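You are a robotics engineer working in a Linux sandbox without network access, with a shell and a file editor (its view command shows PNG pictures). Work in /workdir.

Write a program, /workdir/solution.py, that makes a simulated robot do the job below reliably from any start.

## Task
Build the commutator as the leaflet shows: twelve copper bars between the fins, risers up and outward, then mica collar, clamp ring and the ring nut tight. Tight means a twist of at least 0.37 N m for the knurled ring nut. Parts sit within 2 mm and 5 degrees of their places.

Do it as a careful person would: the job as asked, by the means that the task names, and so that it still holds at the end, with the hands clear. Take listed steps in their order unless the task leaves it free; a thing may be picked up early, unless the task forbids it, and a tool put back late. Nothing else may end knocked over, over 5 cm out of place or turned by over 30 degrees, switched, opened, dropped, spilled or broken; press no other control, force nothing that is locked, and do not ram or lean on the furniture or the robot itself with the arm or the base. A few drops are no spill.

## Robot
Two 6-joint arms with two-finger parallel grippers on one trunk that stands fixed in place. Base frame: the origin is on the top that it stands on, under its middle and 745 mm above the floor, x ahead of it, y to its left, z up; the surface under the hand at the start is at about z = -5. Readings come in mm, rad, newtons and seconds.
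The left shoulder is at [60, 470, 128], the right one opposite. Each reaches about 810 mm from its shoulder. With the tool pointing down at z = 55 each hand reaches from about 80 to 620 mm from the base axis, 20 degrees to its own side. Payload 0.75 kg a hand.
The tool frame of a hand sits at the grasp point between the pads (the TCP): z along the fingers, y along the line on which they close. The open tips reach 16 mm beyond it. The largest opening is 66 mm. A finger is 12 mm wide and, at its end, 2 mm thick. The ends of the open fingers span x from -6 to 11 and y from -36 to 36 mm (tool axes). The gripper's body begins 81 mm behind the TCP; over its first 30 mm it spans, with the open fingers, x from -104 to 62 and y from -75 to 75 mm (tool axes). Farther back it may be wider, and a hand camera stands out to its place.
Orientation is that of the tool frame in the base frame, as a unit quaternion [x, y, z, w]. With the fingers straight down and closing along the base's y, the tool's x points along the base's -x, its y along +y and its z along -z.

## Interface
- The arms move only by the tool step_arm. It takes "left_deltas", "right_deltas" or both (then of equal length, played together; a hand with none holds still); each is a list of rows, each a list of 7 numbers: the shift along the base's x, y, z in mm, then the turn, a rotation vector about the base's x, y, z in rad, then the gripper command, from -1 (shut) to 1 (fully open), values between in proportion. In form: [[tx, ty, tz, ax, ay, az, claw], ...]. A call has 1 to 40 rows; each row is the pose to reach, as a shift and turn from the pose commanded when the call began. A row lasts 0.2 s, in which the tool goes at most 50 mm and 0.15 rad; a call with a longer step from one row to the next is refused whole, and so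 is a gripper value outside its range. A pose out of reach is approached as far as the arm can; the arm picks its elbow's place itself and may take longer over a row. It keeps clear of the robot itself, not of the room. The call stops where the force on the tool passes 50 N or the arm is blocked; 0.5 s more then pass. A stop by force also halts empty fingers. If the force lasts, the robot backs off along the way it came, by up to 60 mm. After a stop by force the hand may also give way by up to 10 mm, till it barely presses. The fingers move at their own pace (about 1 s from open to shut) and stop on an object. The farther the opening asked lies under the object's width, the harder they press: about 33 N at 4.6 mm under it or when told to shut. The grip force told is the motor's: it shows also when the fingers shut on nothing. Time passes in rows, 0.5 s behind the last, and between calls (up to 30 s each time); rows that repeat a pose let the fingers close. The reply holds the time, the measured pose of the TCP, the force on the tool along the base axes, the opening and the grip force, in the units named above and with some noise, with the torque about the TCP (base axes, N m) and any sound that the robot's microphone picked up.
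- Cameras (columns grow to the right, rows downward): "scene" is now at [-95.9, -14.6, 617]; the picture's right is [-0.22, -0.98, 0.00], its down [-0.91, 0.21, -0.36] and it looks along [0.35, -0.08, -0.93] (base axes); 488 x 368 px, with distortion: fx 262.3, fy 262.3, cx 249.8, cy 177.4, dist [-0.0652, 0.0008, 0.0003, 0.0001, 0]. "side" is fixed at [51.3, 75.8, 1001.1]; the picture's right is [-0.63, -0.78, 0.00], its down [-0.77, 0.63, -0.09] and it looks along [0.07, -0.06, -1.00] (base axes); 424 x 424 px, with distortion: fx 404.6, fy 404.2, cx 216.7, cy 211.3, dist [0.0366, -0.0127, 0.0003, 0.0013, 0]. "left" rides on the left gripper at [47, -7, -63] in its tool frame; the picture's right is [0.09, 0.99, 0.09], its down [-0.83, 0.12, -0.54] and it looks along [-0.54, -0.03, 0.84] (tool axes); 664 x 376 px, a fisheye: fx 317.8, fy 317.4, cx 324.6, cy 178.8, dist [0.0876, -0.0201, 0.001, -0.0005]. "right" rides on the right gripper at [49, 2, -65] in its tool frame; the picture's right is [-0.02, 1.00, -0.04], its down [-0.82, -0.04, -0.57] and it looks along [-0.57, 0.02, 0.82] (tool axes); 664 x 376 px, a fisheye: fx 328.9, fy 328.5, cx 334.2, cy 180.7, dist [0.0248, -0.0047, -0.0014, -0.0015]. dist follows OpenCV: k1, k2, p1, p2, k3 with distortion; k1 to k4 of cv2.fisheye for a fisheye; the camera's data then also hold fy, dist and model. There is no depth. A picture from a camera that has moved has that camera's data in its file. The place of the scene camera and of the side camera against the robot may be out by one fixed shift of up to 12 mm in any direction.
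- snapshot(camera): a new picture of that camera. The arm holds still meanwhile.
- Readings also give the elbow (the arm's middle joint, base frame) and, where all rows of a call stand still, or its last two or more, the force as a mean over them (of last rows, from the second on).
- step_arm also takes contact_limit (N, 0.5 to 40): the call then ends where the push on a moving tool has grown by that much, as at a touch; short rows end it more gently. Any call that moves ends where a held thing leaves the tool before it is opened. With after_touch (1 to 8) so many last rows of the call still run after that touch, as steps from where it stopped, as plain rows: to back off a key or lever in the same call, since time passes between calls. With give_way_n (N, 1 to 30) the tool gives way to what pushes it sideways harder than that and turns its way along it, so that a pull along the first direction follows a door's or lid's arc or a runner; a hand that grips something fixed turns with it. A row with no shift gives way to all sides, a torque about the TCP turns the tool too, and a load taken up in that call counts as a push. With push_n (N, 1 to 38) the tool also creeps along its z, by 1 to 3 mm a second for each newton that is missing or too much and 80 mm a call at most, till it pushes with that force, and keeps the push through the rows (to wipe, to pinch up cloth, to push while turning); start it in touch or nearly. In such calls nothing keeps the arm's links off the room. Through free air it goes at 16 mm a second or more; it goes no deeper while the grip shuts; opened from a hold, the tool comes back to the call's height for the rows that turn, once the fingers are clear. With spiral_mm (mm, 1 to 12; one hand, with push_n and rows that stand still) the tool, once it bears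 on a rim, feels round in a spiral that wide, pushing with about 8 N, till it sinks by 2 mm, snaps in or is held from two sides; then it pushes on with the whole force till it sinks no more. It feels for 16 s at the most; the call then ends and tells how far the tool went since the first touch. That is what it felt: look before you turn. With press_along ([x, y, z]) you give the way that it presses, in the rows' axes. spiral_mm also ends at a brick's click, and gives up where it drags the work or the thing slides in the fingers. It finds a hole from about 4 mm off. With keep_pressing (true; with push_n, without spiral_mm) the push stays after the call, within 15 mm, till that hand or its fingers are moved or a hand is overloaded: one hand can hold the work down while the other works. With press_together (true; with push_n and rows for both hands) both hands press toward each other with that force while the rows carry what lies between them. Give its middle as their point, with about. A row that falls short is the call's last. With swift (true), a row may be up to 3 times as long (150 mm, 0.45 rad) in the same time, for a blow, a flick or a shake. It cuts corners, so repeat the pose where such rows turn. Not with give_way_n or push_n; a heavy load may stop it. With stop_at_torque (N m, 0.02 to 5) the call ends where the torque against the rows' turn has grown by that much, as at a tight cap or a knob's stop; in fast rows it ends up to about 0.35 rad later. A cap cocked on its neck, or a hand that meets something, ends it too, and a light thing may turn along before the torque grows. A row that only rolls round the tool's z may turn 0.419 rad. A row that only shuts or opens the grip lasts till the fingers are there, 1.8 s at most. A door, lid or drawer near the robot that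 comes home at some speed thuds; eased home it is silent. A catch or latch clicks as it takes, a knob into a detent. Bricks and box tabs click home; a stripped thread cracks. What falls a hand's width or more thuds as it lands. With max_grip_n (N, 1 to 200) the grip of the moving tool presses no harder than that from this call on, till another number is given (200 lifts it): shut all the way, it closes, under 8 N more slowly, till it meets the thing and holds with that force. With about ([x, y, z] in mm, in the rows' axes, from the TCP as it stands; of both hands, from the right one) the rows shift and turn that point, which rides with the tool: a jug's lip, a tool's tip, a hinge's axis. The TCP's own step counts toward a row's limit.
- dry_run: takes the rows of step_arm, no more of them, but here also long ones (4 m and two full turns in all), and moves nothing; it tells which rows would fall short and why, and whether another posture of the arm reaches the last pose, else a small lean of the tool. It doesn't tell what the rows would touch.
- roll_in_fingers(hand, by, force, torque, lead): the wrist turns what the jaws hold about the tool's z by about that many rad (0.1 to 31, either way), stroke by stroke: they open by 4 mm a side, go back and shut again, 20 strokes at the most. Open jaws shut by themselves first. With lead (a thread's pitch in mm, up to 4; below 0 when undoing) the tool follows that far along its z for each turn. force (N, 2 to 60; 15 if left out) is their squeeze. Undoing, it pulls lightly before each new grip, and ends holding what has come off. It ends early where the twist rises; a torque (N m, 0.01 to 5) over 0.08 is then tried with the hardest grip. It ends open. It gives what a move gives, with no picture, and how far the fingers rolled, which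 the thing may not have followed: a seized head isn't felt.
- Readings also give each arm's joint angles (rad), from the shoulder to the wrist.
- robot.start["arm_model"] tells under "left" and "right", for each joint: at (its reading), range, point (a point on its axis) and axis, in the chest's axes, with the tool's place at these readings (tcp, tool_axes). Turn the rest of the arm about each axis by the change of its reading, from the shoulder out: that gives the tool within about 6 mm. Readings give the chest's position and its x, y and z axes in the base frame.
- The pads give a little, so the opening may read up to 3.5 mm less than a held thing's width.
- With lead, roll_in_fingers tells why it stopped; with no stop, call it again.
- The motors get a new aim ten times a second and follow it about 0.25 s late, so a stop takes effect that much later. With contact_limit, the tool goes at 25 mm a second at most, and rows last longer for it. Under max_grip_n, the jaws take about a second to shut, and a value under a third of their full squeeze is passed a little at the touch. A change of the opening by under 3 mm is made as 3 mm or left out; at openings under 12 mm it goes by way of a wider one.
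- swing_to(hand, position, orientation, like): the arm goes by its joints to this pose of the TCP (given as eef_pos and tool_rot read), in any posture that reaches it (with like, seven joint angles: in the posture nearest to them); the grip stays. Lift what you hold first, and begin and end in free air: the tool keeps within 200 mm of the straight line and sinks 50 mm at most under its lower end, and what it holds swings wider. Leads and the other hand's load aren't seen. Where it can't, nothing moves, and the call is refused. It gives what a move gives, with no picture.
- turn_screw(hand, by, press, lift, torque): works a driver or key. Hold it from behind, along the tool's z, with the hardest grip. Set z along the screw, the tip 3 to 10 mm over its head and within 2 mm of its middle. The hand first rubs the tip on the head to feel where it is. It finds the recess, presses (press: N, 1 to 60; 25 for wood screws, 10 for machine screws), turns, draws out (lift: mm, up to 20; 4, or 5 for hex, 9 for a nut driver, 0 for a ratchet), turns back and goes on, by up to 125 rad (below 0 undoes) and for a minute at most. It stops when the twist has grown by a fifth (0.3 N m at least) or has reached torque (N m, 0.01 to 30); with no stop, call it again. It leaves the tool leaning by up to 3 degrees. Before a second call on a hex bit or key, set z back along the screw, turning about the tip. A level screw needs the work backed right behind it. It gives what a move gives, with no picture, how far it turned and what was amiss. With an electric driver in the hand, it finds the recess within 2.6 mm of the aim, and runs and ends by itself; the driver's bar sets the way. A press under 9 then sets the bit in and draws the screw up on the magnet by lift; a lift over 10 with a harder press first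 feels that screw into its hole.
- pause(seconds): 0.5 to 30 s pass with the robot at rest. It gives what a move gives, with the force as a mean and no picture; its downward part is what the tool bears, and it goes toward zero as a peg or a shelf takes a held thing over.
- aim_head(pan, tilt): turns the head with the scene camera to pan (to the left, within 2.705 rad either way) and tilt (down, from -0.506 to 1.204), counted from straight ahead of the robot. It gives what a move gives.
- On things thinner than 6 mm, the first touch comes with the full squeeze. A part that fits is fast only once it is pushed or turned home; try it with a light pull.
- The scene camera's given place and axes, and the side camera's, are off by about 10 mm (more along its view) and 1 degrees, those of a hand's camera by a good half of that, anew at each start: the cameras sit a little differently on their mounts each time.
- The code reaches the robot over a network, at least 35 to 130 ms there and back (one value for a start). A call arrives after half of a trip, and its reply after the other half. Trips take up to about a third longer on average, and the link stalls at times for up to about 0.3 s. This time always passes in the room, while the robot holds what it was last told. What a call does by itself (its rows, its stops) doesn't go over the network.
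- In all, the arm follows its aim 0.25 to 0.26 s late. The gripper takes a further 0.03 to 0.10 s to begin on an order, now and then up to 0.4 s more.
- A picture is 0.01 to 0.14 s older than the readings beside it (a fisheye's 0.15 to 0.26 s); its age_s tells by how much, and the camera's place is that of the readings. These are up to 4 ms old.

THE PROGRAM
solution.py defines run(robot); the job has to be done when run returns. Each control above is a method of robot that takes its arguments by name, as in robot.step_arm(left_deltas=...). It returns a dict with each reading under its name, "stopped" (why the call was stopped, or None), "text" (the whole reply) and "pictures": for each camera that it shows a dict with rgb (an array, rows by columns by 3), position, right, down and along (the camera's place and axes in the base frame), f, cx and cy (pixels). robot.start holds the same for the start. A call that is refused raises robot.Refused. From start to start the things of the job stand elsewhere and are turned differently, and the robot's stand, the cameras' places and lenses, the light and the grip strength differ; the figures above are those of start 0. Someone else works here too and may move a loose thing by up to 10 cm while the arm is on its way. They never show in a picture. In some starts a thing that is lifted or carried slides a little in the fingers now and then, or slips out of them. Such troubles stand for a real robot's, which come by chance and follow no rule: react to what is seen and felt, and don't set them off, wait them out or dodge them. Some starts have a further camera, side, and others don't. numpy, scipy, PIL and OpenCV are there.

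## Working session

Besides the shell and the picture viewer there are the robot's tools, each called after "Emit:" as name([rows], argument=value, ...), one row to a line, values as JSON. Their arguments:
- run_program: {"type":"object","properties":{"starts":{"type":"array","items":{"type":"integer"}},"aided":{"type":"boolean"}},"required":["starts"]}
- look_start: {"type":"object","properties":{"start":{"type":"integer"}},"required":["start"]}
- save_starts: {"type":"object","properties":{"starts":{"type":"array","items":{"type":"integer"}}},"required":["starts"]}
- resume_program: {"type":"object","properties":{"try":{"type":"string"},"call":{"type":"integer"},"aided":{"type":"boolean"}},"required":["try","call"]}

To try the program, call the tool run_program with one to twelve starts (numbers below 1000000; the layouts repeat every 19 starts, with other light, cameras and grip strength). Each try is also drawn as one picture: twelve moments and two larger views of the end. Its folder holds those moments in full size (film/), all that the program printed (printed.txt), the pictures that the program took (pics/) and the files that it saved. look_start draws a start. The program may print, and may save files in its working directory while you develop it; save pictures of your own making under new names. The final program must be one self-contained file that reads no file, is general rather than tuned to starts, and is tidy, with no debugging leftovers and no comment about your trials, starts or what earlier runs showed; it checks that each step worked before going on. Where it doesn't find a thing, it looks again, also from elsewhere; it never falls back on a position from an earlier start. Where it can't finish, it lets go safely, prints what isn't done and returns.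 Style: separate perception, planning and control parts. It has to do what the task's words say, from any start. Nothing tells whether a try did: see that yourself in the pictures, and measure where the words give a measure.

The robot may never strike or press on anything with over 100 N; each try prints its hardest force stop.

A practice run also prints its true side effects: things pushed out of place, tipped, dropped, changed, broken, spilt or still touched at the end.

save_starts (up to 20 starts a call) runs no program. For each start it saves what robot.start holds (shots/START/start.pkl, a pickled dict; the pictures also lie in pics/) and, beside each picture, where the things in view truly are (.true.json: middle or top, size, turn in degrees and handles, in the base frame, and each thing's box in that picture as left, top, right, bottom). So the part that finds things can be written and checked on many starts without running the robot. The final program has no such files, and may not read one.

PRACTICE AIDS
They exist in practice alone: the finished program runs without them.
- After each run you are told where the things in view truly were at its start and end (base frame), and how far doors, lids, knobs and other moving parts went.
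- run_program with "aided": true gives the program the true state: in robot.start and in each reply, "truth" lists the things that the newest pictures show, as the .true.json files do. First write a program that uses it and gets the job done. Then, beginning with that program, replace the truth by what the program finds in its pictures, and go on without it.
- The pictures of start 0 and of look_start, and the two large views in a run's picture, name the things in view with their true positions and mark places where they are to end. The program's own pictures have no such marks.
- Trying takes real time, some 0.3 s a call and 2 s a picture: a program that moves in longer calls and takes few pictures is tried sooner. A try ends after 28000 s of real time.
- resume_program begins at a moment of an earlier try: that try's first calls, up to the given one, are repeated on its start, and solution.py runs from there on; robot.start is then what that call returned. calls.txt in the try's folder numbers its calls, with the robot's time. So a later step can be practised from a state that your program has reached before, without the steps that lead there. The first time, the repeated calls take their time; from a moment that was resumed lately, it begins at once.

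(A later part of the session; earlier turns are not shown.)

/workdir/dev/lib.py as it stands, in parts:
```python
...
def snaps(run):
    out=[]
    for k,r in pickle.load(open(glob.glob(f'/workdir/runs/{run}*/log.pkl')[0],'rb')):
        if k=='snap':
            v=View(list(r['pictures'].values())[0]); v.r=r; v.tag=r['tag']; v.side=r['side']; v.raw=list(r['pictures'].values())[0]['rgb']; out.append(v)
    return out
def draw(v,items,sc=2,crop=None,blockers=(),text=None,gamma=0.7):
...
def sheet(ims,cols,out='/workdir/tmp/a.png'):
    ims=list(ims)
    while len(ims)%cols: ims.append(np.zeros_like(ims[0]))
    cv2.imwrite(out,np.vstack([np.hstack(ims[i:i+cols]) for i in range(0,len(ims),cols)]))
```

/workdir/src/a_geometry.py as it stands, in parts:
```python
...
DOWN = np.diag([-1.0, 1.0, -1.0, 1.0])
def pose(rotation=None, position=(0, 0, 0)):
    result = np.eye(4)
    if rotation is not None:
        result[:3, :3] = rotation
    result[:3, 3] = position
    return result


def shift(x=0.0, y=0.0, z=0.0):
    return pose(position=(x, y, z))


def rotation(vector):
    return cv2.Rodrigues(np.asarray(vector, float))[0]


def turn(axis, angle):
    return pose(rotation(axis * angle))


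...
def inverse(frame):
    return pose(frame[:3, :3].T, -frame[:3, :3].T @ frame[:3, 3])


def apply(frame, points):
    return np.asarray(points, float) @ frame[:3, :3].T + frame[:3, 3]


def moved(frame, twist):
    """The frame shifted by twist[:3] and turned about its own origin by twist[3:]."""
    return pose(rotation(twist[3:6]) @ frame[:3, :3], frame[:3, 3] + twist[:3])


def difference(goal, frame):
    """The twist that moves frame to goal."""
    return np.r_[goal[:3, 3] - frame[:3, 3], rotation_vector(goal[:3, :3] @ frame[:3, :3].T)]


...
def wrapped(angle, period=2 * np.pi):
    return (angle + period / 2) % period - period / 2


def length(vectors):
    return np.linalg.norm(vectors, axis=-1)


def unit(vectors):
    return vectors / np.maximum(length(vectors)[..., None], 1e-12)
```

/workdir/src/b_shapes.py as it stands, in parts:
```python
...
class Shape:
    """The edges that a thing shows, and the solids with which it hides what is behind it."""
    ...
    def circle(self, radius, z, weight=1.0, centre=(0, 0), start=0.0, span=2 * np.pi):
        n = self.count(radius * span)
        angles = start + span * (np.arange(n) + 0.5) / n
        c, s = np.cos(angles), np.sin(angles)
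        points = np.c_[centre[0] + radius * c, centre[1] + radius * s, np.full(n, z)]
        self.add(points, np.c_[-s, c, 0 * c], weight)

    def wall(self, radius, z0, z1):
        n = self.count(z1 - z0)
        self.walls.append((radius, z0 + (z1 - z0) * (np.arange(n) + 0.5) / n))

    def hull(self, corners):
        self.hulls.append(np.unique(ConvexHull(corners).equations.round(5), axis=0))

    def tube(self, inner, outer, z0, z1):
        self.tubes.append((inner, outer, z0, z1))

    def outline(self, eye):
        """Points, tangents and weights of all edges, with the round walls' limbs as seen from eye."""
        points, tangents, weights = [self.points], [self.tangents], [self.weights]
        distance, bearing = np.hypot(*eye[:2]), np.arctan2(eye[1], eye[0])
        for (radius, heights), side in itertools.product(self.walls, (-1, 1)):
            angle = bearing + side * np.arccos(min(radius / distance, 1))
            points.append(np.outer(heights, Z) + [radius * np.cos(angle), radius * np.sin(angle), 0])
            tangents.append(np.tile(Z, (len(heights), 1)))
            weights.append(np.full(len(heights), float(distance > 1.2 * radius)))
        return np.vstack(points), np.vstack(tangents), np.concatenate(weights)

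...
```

View /workdir/start0/pics/000_scene.png

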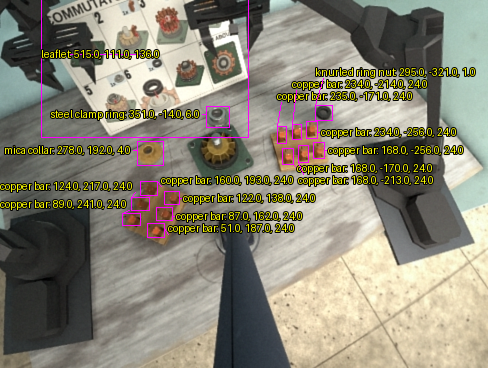

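```bash
cd /workdir && cat > tmp/t.py <<'E'
exec(open('/workdir/dev/lib.py').read())
V=snaps('005')
print([(i,v.tag,v.side[0]) for i,v in enumerate(V)])
sel=[]
for tag in ('hub','bar','nut','ring','collar'):
    vs=[v for v in V if v.tag==tag]
    sel+= [vs[1],vs[len(vs)//2],vs[-1]] if tag in('hub','bar') else [vs[1]]
sheet([draw(v,[],1) for v in sel],3)
E
python tmp/t.py; cat dev/sag.py; python - <<'E'
import pickle,numpy as np
s=pickle.load(open('/workdir/shots/0/start.pkl','rb'))
for k,v in s.items():
    if k not in('pictures','text'): print(k,v)
print(s['text'])
E
```

```text
[(0, 'finger', 'l'), (1, 'finger', 'l'), (2, 'finger', 'l'), (3, 'finger', 'l'), (4, 'finger', 'l'), (5, 'finger', 'r'), (6, 'finger', 'r'), (7, 'finger', 'r'), (8, 'finger', 'r'), (9, 'finger', 'r'), (10, 'hub', 'r'), (11, 'hub', 'r'), (12, 'hub', 'r'), (13, 'hub', 'r'), (14, 'hub', 'r'), (15, 'hub', 'r'), (16, 'hub', 'r'), (17, 'hub', 'r'), (18, 'hub', 'r'), (19, 'hub', 'r'), (20, 'hub', 'r'), (21, 'hub', 'r'), (22, 'hub', 'r'), (23, 'bar', 'r'), (24, 'bar', 'r'), (25, 'bar', 'r'), (26, 'bar', 'r'), (27, 'bar', 'r'), (28, 'bar', 'r'), (29, 'bar', 'r'), (30, 'bar', 'r'), (31, 'bar', 'r'), (32, 'bar', 'r'), (33, 'nut', 'r'), (34, 'nut', 'r'), (35, 'nut', 'r'), (36, 'ring', 'r'), (37, 'ring', 'r'), (38, 'ring', 'r'), (39, 'collar', 'l'), (40, 'collar', 'l'), (41, 'collar', 'l'), (42, 'collar', 'l'), (43, 'hub', 'l'), (44, 'hub', 'l'), (45, 'hub', 'l'), (46, 'bar', 'l'), (47, 'bar', 'l'), (48, 'bar', 'l'), (49, 'bar', 'l')]
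exec(open('/workdir/dev/base.py').read())
from scipy.optimize import least_squares
import glob
for run,s,side in (('005',6,'right'),('005',6,'left'),('003',0,'right')):
    st=pickle.load(open(f'shots/{s}/start.pkl','rb')); kin=Kin(st['arm_model'][side],np.array(st['chest position']))
    L=[r for k,r in pickle.load(open(glob.glob(f'runs/{run}*/log.pkl')[0],'rb')) if k=='go' and r['side']==side]
    def meas(r): return kin.ik(np.array(r[side+'_eef_pos']),Rot.from_quat(r[side+'_tool_rot']).as_matrix(),r[side+'_joint angles'])
    Q=np.array([meas(r) for r in [st]+L])
    def levers(q):
        p,R,P,A=kin.fk(q,True); pts=[P[2],P[4],p]; M=np.zeros((6,3))
        for j in range(6):
            for i,(pt,after) in enumerate(zip(pts,(1,3,5))):
                if j<=after: M[j,i]=-np.cross(A[j],pt-P[j])[2]/1000
        return M
    M=np.array([levers(q) for q in Q]); dQ=np.diff(Q,axis=0)[:,kin.J]
    ok=(np.abs(dQ)>np.radians(.5))&(Q[1:,5:6]>0.7)
    def res(x):
        C=np.array([kin.ik(r['cp']+x[:3],r['cR']@Rot.from_rotvec(np.radians(x[3:6])).as_matrix(),q) for r,q in zip(L,Q[1:])])
        return np.degrees(Q[1:]-C)[:,kin.J]
    # linearise
    Js=[];E0=[]
    for r,q in zip(L,Q[1:]):
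        p,R,P,A=kin.fk(q,True); Jm=np.vstack([np.cross(A,p-P).T,A.T]); Ji=np.linalg.inv(Jm)
        Js.append(-np.c_[np.degrees(Ji[:,:3]),Ji[:,3:]@R])
    Js=np.array(Js); E0=res(np.zeros(6))
    def sag(x,M): return np.stack([0*M[:,0,0],M[:,1]@x[12:15],M[:,2,1:]@x[15:17],M[:,3,2]*x[17],M[:,4,2]*x[18],0*M[:,0,0]],1)
    def f(x): return ((E0+Js@x[:6]+np.sign(dQ)*x[6:12]-sag(x,M[1:]))*ok)
    r=least_squares(lambda x:np.r_[f(x).ravel(),x*1e-3],np.zeros(19),loss='soft_l1',f_scale=.2); x=r.x
    print(side,'cmd0 off',x[:6].round(2),'band',x[6:12].round(2),'sag',x[12:].round(2),'rms',np.sqrt((f(x)**2).sum(0)/np.maximum(ok.sum(0),1)).round(2))
    q=Q[0].copy(); q[kin.J]-=np.radians(sag(x,M[:1])[0]); p,R=kin.fk(q); p0,R0=kin.fk(Q[0]); print('  from sag model',(p-p0).round(2),np.degrees(Rot.from_matrix(R0.T@R).as_rotvec()).round(2),'to DOWN',np.degrees(Rot.from_matrix(R0.T@DOWN).as_rotvec()).round(2),p0)
    for j in (1,2): 
        e=-(f(x)[:,j]*np.sign(dQ[:,j]))[ok[:,j]]+x[6+j]; print('  band vs sag',j,np.polyfit(np.abs(sag(x,M[1:])[ok[:,j],j]),e,1).round(2))
stopped None
time_s 0.0
left_eef_pos [331.3, 254.8, 246.2]
left_tool_rot [0.002, 1.0, 0.006, -0.008]
left_wrist_force [0.0, -0.4, 0.2]
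left_torque [0.03, -0.02, 0.0]
left_finger_gap 66.1
left_grip_force 0.0
left_joint angles [0.67, -0.03, 0.0, 1.546, 0.0, 1.646, 0.665]
left_elbow [99.9, 437.9, 430.0]
right_eef_pos [343.6, -72.4, 243.8]
right_tool_rot [-0.005, 1.0, -0.009, -0.008]
right_wrist_force [0.4, -0.4, -0.6]
right_torque [0.0, -0.01, 0.03]
right_finger_gap 66.1
right_grip_force 0.0
right_joint angles [0.951, 0.548, 0.0, 0.716, 0.002, 1.902, 0.941]
right_elbow [179.8, -301.1, 353.2]
chest position [-0.1, 0.1, 128.0]
chest axes [[1.0, 0.0, 0.0], [0.0, 1.0, 0.0], [0.0, 0.0, 1.0]]
head pan, tilt [-0.223, 1.201]
arm_model {'left': {'at': [0.67021, -0.02897, 0.0, 1.54549, 0.00017, 1.64637, 0.66584], 'range': [[-3.05433, 3.05433], [-1.81514, 1.22173], [0.0, 0.0], [0.03491, 3.10669], [-3.05433, 3.05433], [-1.8326, 2.19911], [-3.05433, 3.05433]], 'point': [[60.0, 470.0, -48.0], [60.0, 470.0, 0.0], [60.0, 470.0, 0.0], [99.8, 438.4, 301.6], [256.3, 314.4, 312.5], [334.6, 252.3, 317.9], [332.8, 253.7, 213.2]], 'axis': [[0.0, 0.0, -1.0], [0.6212, 0.7836, 0.0], [0.0, 0.0, 0.0], [0.6212, 0.7836, 0.0], [-0.7825, 0.6203, -0.0542], [0.6212, 0.7836, -0.0001], [0.0168, -0.0131, 0.9998]], 'slides': [False, False, False, False, False, False, False], 'tcp': [331.3, 254.9, 118.2], 'tool_axes': [[-0.9999, 0.0036, 0.016], [0.0038, 0.9999, 0.0131], [-0.016, 0.0131, -0.9998]]}, 'right': {'at': [0.95068, 0.54873, 0.0, 0.71558, 0.0014, 1.90311, 0.94021], 'range': [[-3.05433, 3.05433], [-1.81514, 1.22173], [0.0, 0.0], [0.03491, 3.10669], [-3.05433, 3.05433], [-1.8326, 2.19911], [-3.05433, 3.05433]], 'point': [[60.0, -470.0, -48.0], [60.0, -470.0, 0.0], [60.0, -470.0, 0.0], [180.5, -301.3, 224.9], [291.3, -146.1, 285.3], [346.7, -68.6, 315.4], [345.0, -70.7, 210.7]], 'axis': [[0.0, 0.0, 1.0], [-0.8138, 0.5812, 0.0], [0.0, 0.0,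 0.0], [-0.8138, 0.5812, 0.0], [0.5541, 0.7758, 0.3017], [-0.814, 0.5808, 0.0014], [-0.0161, -0.0202, -0.9997]], 'slides': [False, False, False, False, False, False, False], 'tcp': [343.6, -72.6, 115.8], 'tool_axes': [[-0.9998, -0.0098, 0.0155], [-0.0101, 0.9997, -0.02], [-0.0153, -0.0202, -0.9997]]}}
time_s: 0.0
left_eef_pos: [331.3, 254.8, 246.2]
left_tool_rot: [0.002, 1.0, 0.006, -0.008]
left_wrist_force: [0.0, -0.4, 0.2]
left_torque: [0.03, -0.02, 0.0]
left_finger_gap: 66.1
left_grip_force: 0.0
left_joint angles: [0.67, -0.03, 0.0, 1.546, 0.0, 1.646, 0.665]
left_elbow: [99.9, 437.9, 430.0]
right_eef_pos: [343.6, -72.4, 243.8]
right_tool_rot: [-0.005, 1.0, -0.009, -0.008]
right_wrist_force: [0.4, -0.4, -0.6]
right_torque: [0.0, -0.01, 0.03]
right_finger_gap: 66.1
right_grip_force: 0.0
right_joint angles: [0.951, 0.548, 0.0, 0.716, 0.002, 1.902, 0.941]
right_elbow: [179.8, -301.1, 353.2]
chest position: [-0.1, 0.1, 128.0]
chest axes: [[1.0, 0.0, 0.0], [0.0, 1.0, 0.0], [0.0, 0.0, 1.0]]
head pan, tilt: [-0.223, 1.201]
```

View /workdir/tmp/a.png

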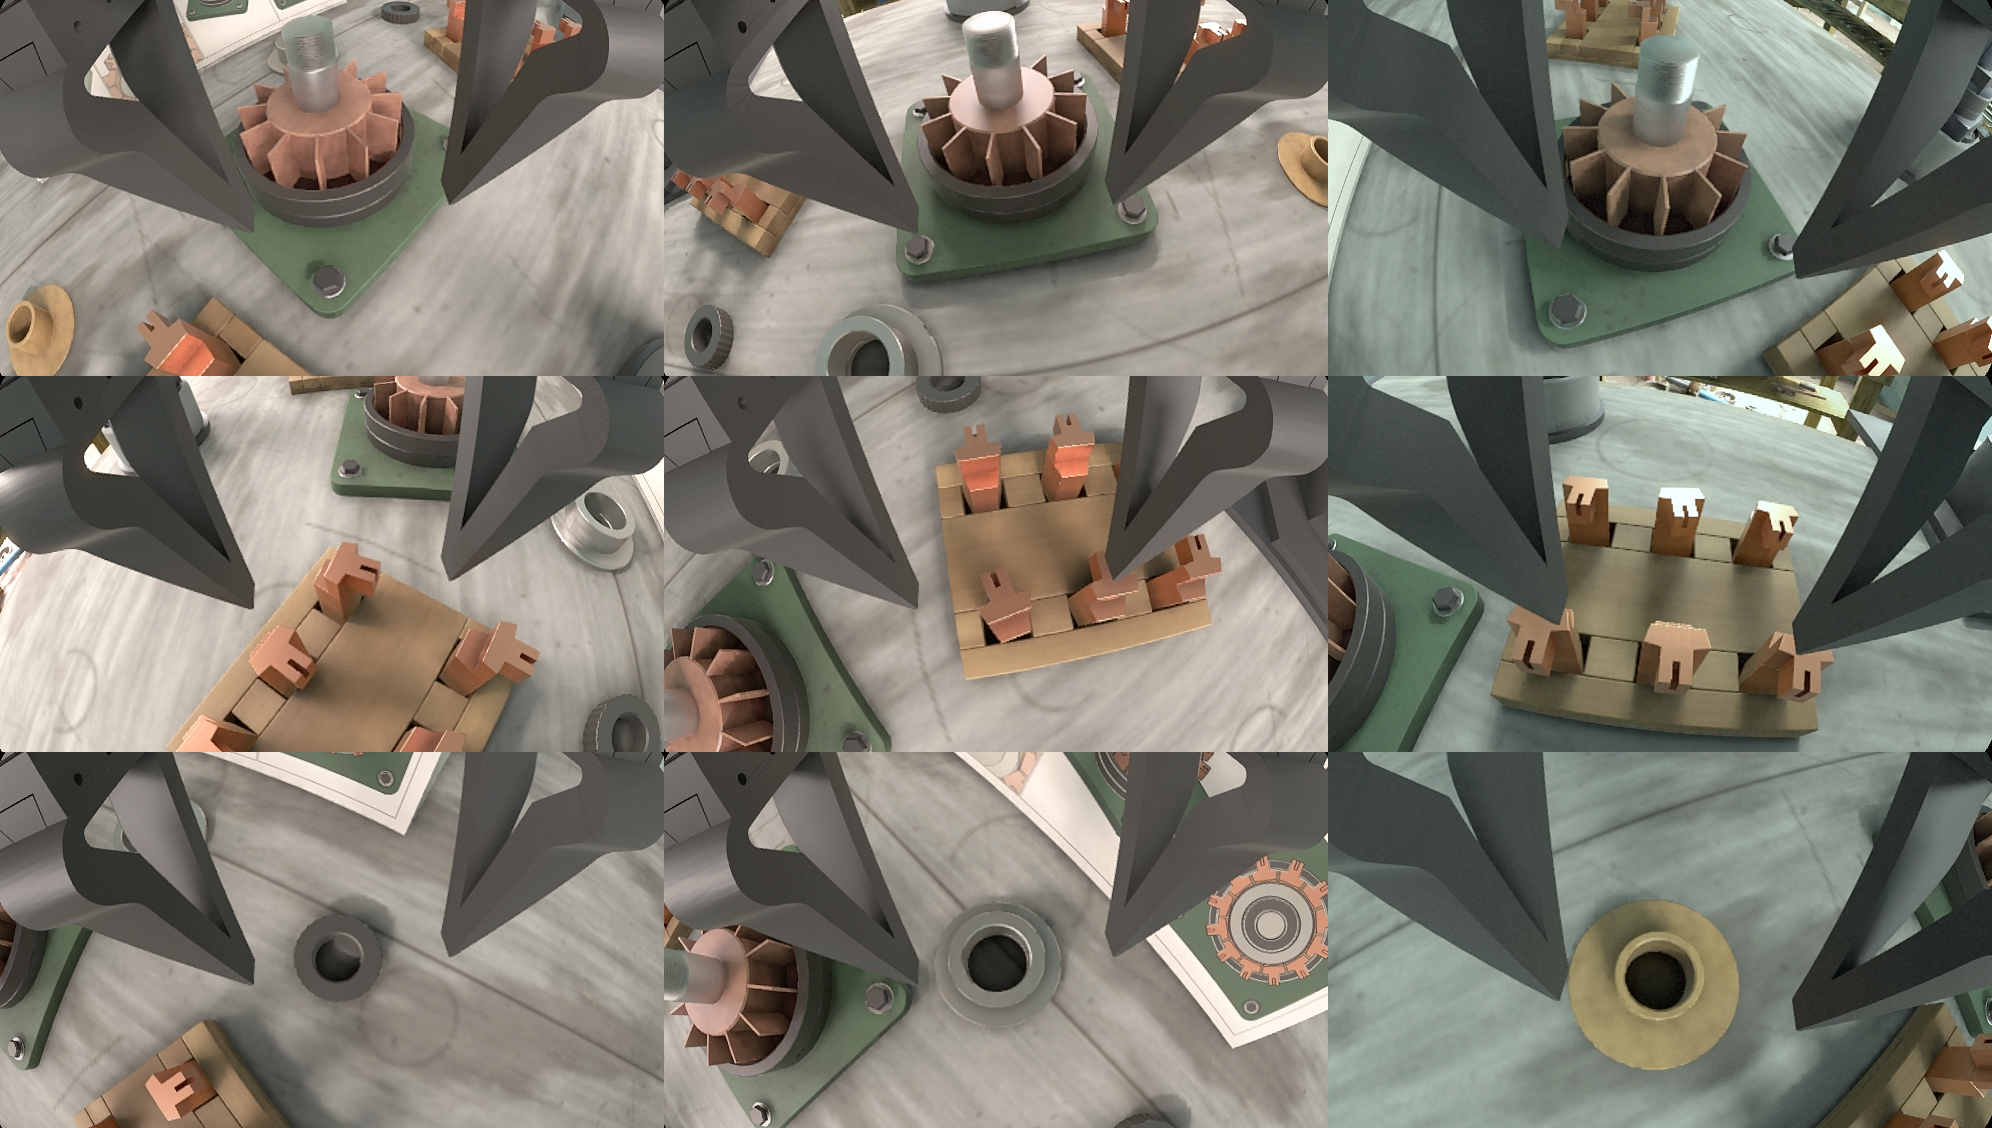

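```bash
cd /workdir && python dev/sag.py; python - <<'E'
import pickle,json
print(pickle.load(open('/workdir/tmp/fing.pkl','rb'))[0])
print(pickle.load(open('/workdir/tmp/bar.pkl','rb')))
t=json.load(open('/workdir/shots/6/pics/000_scene.true.json'))
print(t.keys()); print(t['things'][0]); print(t['things'][12:])
E
```

```text
right cmd0 off [-0.44 -0.54  9.08 -1.03 -0.81 -0.1 ] band [0.24 0.55 0.55 0.09 0.19 0.38] sag [ 2.24 -3.38  4.9  -8.49 10.05  6.33 -7.9 ] rms [0.12 1.4  1.64 1.24 2.35 1.96]
  from sag model [-0.41 -0.51  8.83] [-1.06 -0.86 -0.  ] to DOWN [-1.03 -0.92  0.46] [ 322.69979393 -140.80018495  244.80022931]
  band vs sag 1 [0.02 0.65]
  band vs sag 2 [ 1.63 -0.26]
left cmd0 off [-1.75  1.84  8.6   1.18 -0.63 -0.13] band [0.41 0.69 0.38 0.01 0.15 0.42] sag [ 0.87 -0.36  2.99  4.09 -3.12 27.03  6.07] rms [0.18 0.25 0.35 0.05 0.22 0.25]
  from sag model [-1.48  2.55  9.95] [ 1.25 -0.74 -0.  ] to DOWN [ 1.03 -0.57 -0.34] [265.99997939 114.49997788 288.90029163]
  band vs sag 1 [0.43 0.22]
  band vs sag 2 [-1.28  0.8 ]
right cmd0 off [-1.58 -1.79 11.23 -1.   -0.94 -0.14] band [0.25 0.59 0.51 0.13 0.18 0.52] sag [-0.51  3.03 -0.18 -1.02  2.28  3.77 -0.55] rms [0.14 0.22 0.18 0.2  0.16 0.2 ]
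  from sag model [-1.23 -1.71 12.77] [-1.33 -0.97 -0.  ] to DOWN [-1.03 -0.92  0.57] [343.59993336 -72.40000269 243.80020127]
  band vs sag 1 [ 0.59 -0.05]
  band vs sag 2 [1.25 0.09]
{'xf': -1.0758638042474569, 'xn': 8.791219693563532, 'zt': 15.87101410270567, 'zf': 16.000124301114205, 'y0': -0.05611884755484897, 'th': 1.5789598637928706, 'far': -15.617498385185824, 'near': 16.50506183626236, 'outx': 16.728688592244488, 'outy': 19.11230635868169, 'apx': -1.1330951409954355, 'apz': 15.861353169826783, 'rf': -15.609236673438346, 'rn': 6.924348115408822, 'ys': 4.035949965948094}
{'h': 50, 'xi': -15.129845832415613, 'xs': -6.631573764699877, 'zs': 35.74055778609836, 'wo': 10.7, 'wi': 6.782764504051088, 'rl': 12.298810594511728, 'rw': 5.076424276472719, 'rz': 37.98861021802475, 'sw': 1.0232895583430162, 'sx': 5.491922989325125, 'sz': 43.24218457473324, 'bo': 2.145318422246901, 'bs': 0.0361658781868349, 'bi': -0.13301899134262396, 'low': 12.5}
dict_keys(['time_s', 'things'])
{'name': 'copper bar', 'centre': [164.0, 176.0, 23.0], 'size': [27.0, 21.0, 50.0], 'yaw': 2.0, 'tilt': 0, 'foot_top_z': [-2.0, 48.0], 'box': [152, 215, 165, 232]}
[{'name': 'mica collar', 'centre': [351.0, 177.0, 2.0], 'size': [73.0, 73.0, 20.0], 'yaw': -103.0, 'tilt': 0, 'foot_top_z': [-8.0, 12.0], 'box': [150, 159, 174, 180]}, {'name': 'steel clamp ring', 'centre': [378.0, -147.0, 4.0], 'size': [73.0, 73.0, 24.0], 'yaw': -79.0, 'tilt': 0, 'foot_top_z': [-8.0, 16.0], 'box': [253, 137, 277, 158]}, {'name': 'knurled ring nut', 'centre': [344.0, -287.0, -1.0], 'size': [47.0, 47.0, 13.0], 'yaw': -64.0, 'tilt': 0, 'foot_top_z': [-8.0, 5.0], 'box': [303, 143, 319, 157]}, {'name': 'leaflet', 'centre': [562.0, -106.0, 127.0], 'size': [427.0, 196.0, 270.0], 'yaw': -100.0, 'tilt': 0, 'foot_top_z': [-8.0, 262.0], 'box':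 [164, 22, 320, 130]}]
```

```bash
cd /workdir && python - <<'E'
import re
p='src/b_shapes.py'; s=open(p).read()
s=s.replace('''    def outline(self, eye):''','''    def scaled(self, factor):
        result = Shape(self.spacing * factor)
        result.points, result.tangents, result.weights = self.points * factor, self.tangents, self.weights
        result.walls = [(radius * factor, heights * factor) for radius, heights in self.walls]
        result.hulls = [planes * [1, 1, 1, factor] for planes in self.hulls]
        result.tubes = [np.multiply(tube, factor) for tube in self.tubes]
        return result

    def outline(self, eye):''')
open(p,'w').write(s)
p='src/a_geometry.py'; s=open(p).read()
s+='''def swing(axis, a, b):
    """The turn about the axis that takes a toward b."""
    return np.arctan2(axis @ np.cross(a, b), a @ b - (axis @ a) * (axis @ b))


'''
open(p,'w').write(s)
E
cat > src/c_parts.py <<'E'
# ======================================================================================
# Perception: the parts at their nominal size
# ======================================================================================


class Hub:
    """Origin on the axis at the floor of the slots, x through the middle of a slot."""

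    SLOTS = 12
    CORE, CORE_TOP = 28.05, 34.5
    FIN, FIN_TOP, FIN_HALF = 43.95, 34.8, 0.8
    CUP_IN, CUP_OUT, CUP_TOP = 44.8, 51.55, 15.4
    SHAFT, SHAFT_TOP, THREAD_FOOT = 11.6, 76.3, 58.4
    PLATE, PLATE_TOP, TABLE, CORNER = 71.4, -9.4, -20.0, 11.8
    SEAT = 43.1

    @classmethod
    def shape(cls):
        s = Shape(2.0)
        s.circle(cls.CORE, cls.CORE_TOP)
        s.tube(0, cls.CORE, 0, cls.CORE_TOP)
        for k in range(cls.SLOTS):
            fin = turn(Z, (k + 0.5) * 2 * np.pi / cls.SLOTS)
            faces = (-cls.FIN_HALF, cls.FIN_HALF)
            for y in faces:
                s.line(*apply(fin, [[cls.CORE, y, cls.FIN_TOP], [cls.FIN, y, cls.FIN_TOP], [cls.FIN, y, 6]]))
            s.hull(apply(fin, list(itertools.product((20, cls.FIN), faces, (0, cls.FIN_TOP)))))
        s.circle(cls.CUP_IN, cls.CUP_TOP)
        s.circle(cls.CUP_OUT, cls.CUP_TOP)
        s.circle(cls.CUP_OUT - 0.6, cls.PLATE_TOP)
        s.circle(cls.CUP_OUT - 0.6, 0, weight=0.3)
        s.wall(cls.CUP_OUT, cls.PLATE_TOP, cls.CUP_TOP)
        s.tube(cls.CUP_IN, cls.CUP_OUT - 0.6, -2, cls.CUP_TOP)
        s.tube(0, cls.CUP_OUT - 0.6, cls.PLATE_TOP, -1)
        for z in (cls.CORE_TOP, cls.THREAD_FOOT, cls.SHAFT_TOP):
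            s.circle(cls.SHAFT, z)
        s.wall(cls.SHAFT, cls.CORE_TOP, cls.SHAFT_TOP)
        s.tube(0, cls.SHAFT, 0, cls.SHAFT_TOP)
        straight, corners = cls.PLATE - cls.CORNER, []
        for k in range(4):
            side = turn(Z, k * np.pi / 2)
            for z in (cls.PLATE_TOP, cls.TABLE):
                s.line(*apply(side, [[cls.PLATE, -straight, z], [cls.PLATE, straight, z]]))
                s.circle(cls.CORNER, z, centre=apply(side, [straight, straight, 0]), start=k * np.pi / 2, span=np.pi / 2)
                corners += [apply(side, [straight + cls.CORNER * np.cos(a), straight + cls.CORNER * np.sin(a), z])
                            for a in np.linspace(0, np.pi / 2, 4)]
            s.circle(8.45, cls.PLATE_TOP + 1.3, centre=apply(side, [57.3, 57.3, 0]))
        s.hull(corners)
        return s


class Bar:
    """Origin at the foot between the outer corners, x along the riser."""

    NAME = "copper bar"
    HEIGHT, HALF_WIDTH = 48.3, 10.33
    INNER, INNER_HALF = -14.6, 6.55
    STEP, STEP_TOP = -6.4, 34.5
    RISER, RISER_HALF, RISER_FOOT = 11.9, 4.9, 36.7
    POCKET = 11.6

    @classmethod
    def shape(cls, sunk=0.0):
        """sunk: how much of the foot is out of sight in a pocket."""
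        s = Shape(1.0)
        top, root = cls.HEIGHT, 1.1
        step_half = np.interp(cls.STEP, [cls.INNER, 0], [cls.INNER_HALF, cls.HALF_WIDTH])
        for side in (-1, 1):
            outer, inner, step, riser = side * np.array([cls.HALF_WIDTH, cls.INNER_HALF, step_half, cls.RISER_HALF])
            s.line([cls.STEP, 0, top], [cls.STEP, step, top], [0, outer, top], [root, riser, top],
                   [cls.RISER, riser, top], [cls.RISER, side, top], [5.3, side, top], [5.3, 0, top])
            s.line([0, outer, top], [0, outer, sunk])
            s.line([cls.STEP, step, top], [cls.STEP, step, cls.STEP_TOP], [cls.INNER, inner, cls.STEP_TOP],
                   [cls.INNER, inner, sunk])
            s.line([cls.INNER, inner, cls.STEP_TOP], [cls.INNER, 0, cls.STEP_TOP])
            s.line([cls.STEP, step, cls.STEP_TOP], [cls.STEP, 0, cls.STEP_TOP], weight=0.5)
            s.line([cls.RISER, riser, top], [cls.RISER, riser, cls.RISER_FOOT], [root, riser, cls.RISER_FOOT])
            s.line([cls.RISER, riser, cls.RISER_FOOT], [cls.RISER, 0, cls.RISER_FOOT])
            s.line([root, riser, top], [root, riser, cls.RISER_FOOT], weight=0.5)
            s.line([cls.RISER, side, top], [cls.RISER, side, 41.7], [cls.RISER, 0, 41.7], weight=0.5)
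            if not sunk:
                s.line([1.2, 0, 0], [0, outer, 0], [cls.INNER, inner, 0], [cls.INNER, 0, 0])
        for x, half, z in ((cls.INNER, cls.INNER_HALF, cls.STEP_TOP), (cls.STEP, step_half, top)):
            s.hull([[a, side * b, c] for a, b in ((0, cls.HALF_WIDTH), (x, half)) for side in (-1, 1) for c in (0, z)])
        s.hull(list(itertools.product((-1, cls.RISER), (-cls.RISER_HALF, cls.RISER_HALF), (cls.RISER_FOOT, top))))
        return s


class Round:
    """A part that goes over the shaft. Origin on its axis at its underside."""

    BORE = NECK = HEIGHT = FLANGE = FLANGE_TOP = 0.0

    @classmethod
    def shape(cls):
        s = Shape(1.5)
        s.circle(cls.BORE, cls.HEIGHT)
        s.circle(cls.NECK, cls.HEIGHT)
        s.circle(cls.BORE, 0, weight=0.3)
        s.circle(cls.NECK, cls.FLANGE_TOP, weight=0.5)
        s.wall(cls.NECK, cls.FLANGE_TOP, cls.HEIGHT)
        s.tube(cls.BORE, cls.NECK, 0, cls.HEIGHT)
        if cls.FLANGE_TOP:
            s.circle(cls.FLANGE, cls.FLANGE_TOP)
            s.circle(cls.FLANGE, 0)
            s.tube(cls.BORE, cls.FLANGE, 0, cls.FLANGE_TOP)
        return s


class Collar(Round):
    NAME = "mica collar"
    BORE, NECK, HEIGHT, FLANGE, FLANGE_TOP = 12.35, 15.7, 19.1, 35.3, 1.8
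    SEAT = Hub.CORE_TOP


class ClampRing(Round):
    NAME = "clamp ring"
    BORE, NECK, HEIGHT, FLANGE, FLANGE_TOP = 16.35, 24.0, 23.2, 35.1, 5.3
    SEAT = Collar.SEAT + Collar.FLANGE_TOP


class Nut(Round):
    NAME = "ring nut"
    BORE, NECK, HEIGHT, FLANGE = 12.0, 22.5, 12.5, 22.5
    SEAT = ClampRing.SEAT + ClampRing.HEIGHT


class Fingers:
    """In the tool's frame."""

    TIP = np.array([3.5, 0.0, 16.0])
    OPEN = 66.0

    @staticmethod
    def shape(gap):
        """The edges that the hand's camera sees."""
        s = Shape(1.2)
        for side in (-1, 1):
            far, near, outer, far_back, near_back, outer_back, recess = [
                np.array([x, side * (gap / 2 + y), z]) for x, y, z in
                ((-1.08, 0, 16), (8.79, 0, 15.9), (8.79, 1.55, 15.9), (-21.4, 5.6, -40), (16.5, 4, -24),
                 (17.5, 20.8, -28), (6.9, 4, -24))]
            s.line(far, near, outer, weight=3)
            s.line(far, far_back)
            s.line(outer, outer_back)
            if gap > 20:
                s.line(near, near_back, weight=0.5)
                s.line(far, recess, weight=0.5)
        return s

    @staticmethod
    def solid(gap):
        s = Shape()
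        for side in (-1, 1):
            s.hull([[x, side * (gap / 2 + y), z] for xs, ys, z in
                    (((-1.1, 8.8), (0, 1.6), 16), ((-26, 22.5), (7, 32), -54)) for x in xs for y in ys])
        return s


E
cat > src/g_arm_model.py <<'E'
# ======================================================================================
# Planning: the arms' kinematics
# ======================================================================================


class Linkage:
    """A six-joint arm with a spherical wrist, built from the robot's own arm model."""

    JOINTS = [0, 1, 3, 4, 5, 6]

    def __init__(self, model, chest):
        self.rest = np.array(model["at"])[self.JOINTS]
        self.limits = np.array(model["range"])[self.JOINTS]
        self.points = apply(chest, model["point"])[self.JOINTS]
        self.axes = unit(np.array(model["axis"])[self.JOINTS] @ chest[:3, :3].T)
        self.tool = chest @ pose(Rotation.from_matrix(np.transpose(model["tool_axes"])).as_matrix(), model["tcp"])
        self.shoulder, elbow, wrist = self.points[[1, 2, 4]]
        self.upper, self.fore = elbow - self.shoulder, wrist - elbow
        self.wrist = apply(inverse(self.tool), wrist)

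    def chain(self, joints):
        """The tool's pose, and a point and the axis of each joint."""
        frame, points, axes = np.eye(4), [], []
        for point, axis, angle in zip(self.points, self.axes, joints - self.rest):
            points.append(apply(frame, point))
            axes.append(frame[:3, :3] @ axis)
            spin = rotation(axis * angle)
            frame = frame @ pose(spin, point - spin @ point)
        return frame @ self.tool, np.array(points), np.array(axes)

    def forward(self, joints):
        return self.chain(joints)[0]

    def slack(self, tool):
        """By how much the arm is short of being stretched at this pose."""
        return length(self.upper) + length(self.fore) - length(apply(tool, self.wrist) - self.shoulder)

    def solve(self, tool):
        """Joint angles for a pose, elbow up and wrist bent as at rest. The limits are not checked."""
        a, turns = self.axes, np.zeros(6)
        way = apply(tool, self.wrist) - self.shoulder
        turns[0] = swing(a[0], self.upper + self.fore, way)
        bend = (way @ way - self.upper @ self.upper - self.fore @ self.fore) / (2 * length(self.upper) * length(self.fore))
        at_rest = swing(a[2], self.upper, self.fore)
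        turns[2] = np.sign(at_rest) * np.arccos(np.clip(bend, -1, 1)) - at_rest
        frame = rotation(a[0] * turns[0])
        turns[1] = swing(a[1], self.upper + rotation(a[2] * turns[2]) @ self.fore, frame.T @ way)
        frame = frame @ rotation(a[1] * turns[1]) @ rotation(a[2] * turns[2])
        wrist = frame.T @ tool[:3, :3] @ self.tool[:3, :3].T
        at_rest = swing(a[4], a[3], a[5])
        turns[4] = np.sign(at_rest) * np.arccos(np.clip(a[3] @ wrist @ a[5], -1, 1)) - at_rest
        turns[3] = swing(a[3], rotation(a[4] * turns[4]) @ a[5], wrist @ a[5])
        turns[5] = swing(a[5], a[4], rotation(a[4] * -turns[4]) @ rotation(a[3] * -turns[3]) @ wrist @ a[4])
        return wrapped(self.rest + turns)

    def line(self, start, end, step, turn_step):
        """Joint angles along a straight line of the tool, rolling it within the wrist's range."""
        first, last = self.forward(start), self.forward(end)
        tilt = np.cross(first[:3, 2], last[:3, 2])
        tilt = unit(tilt) * np.arctan2(length(tilt), first[:3, 2] @ last[:3, 2])
        way = np.r_[last[:3, 3] - first[:3, 3], tilt]
        spin = length(tilt) + np.abs(end - start)[[0, 3, 5]].sum()
        count = int(max(length(way[:3]) / step, spin / turn_step)) + 1
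        path = []
        for share in np.arange(1, count) / count:
            path.append(self.solve(moved(first, way * share)))
            path[-1][5] = start[5] + (end[5] - start[5]) * share
        return path + [end]

    def weight_levers(self, joints):
        """The lever of the hand's weight about each joint, in metres."""
        tool, points, axes = self.chain(joints)
        return -np.cross(axes, apply(tool, self.wrist * 0.6) - points)[:, 2] / 1000


E
cat > tmp/t.py <<'E'
exec(open('/workdir/dev/lib.py').read())
for s in (0,6,12):
  st=pickle.load(open(f'shots/{s}/start.pkl','rb'))
  for side in('left','right'):
    L=Linkage(st['arm_model'][side],pose(np.transpose(st['chest axes']),st['chest position']))
    rng=np.random.default_rng(0); E=[]
    t=time.time()
    for i in range(100):
        T=shift(*(rng.uniform([100,0,40],[350,300,200])*[1,1 if side=='left' else -1,1]))@pose(rotation(rng.normal(size=3)*.3))@turn(Z,rng.uniform(-3,3))@DOWN
        if L.slack(T)>5: E.append(difference(T,L.forward(L.solve(T))))
    print(np.abs(E).max(0)*[1,1,1,57,57,57],len(E),(time.time()-t)*10,'ms',L.wrist,L.weight_levers(L.rest))
E
python tmp/t.py
```

```text
[0.094 0.106 0.094 0.    0.    0.   ] 99 0.3509187698364258 ms [  -0.109    0.023 -199.744] [ 0.     0.349  0.298 -0.    -0.002 -0.   ]
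[0.051 0.077 0.053 0.    0.    0.   ] 98 0.3405022621154785 ms [  -0.045   -0.029 -199.664] [-0.     0.491  0.284 -0.    -0.002 -0.   ]
[0.031 0.019 0.024 0.    0.    0.   ] 99 0.34413814544677734 ms [  -0.061    0.021 -199.745] [ 0.     0.413  0.287 -0.    -0.002 -0.   ]
[0.13  0.1   0.053 0.    0.    0.   ] 98 0.34224510192871094 ms [  -0.101    0.069 -199.758] [-0.     0.424  0.296 -0.    -0.002  0.   ]
[0.113 0.088 0.061 0.    0.    0.   ] 99 0.3676152229309082 ms [  -0.108    0.013 -199.661] [ 0.     0.514  0.265 -0.    -0.002  0.   ]
[0.23  0.14  0.087 0.    0.    0.   ] 98 0.363616943359375 ms [  -0.107    0.04  -199.739] [-0.     0.335  0.292 -0.    -0.002  0.   ]
```

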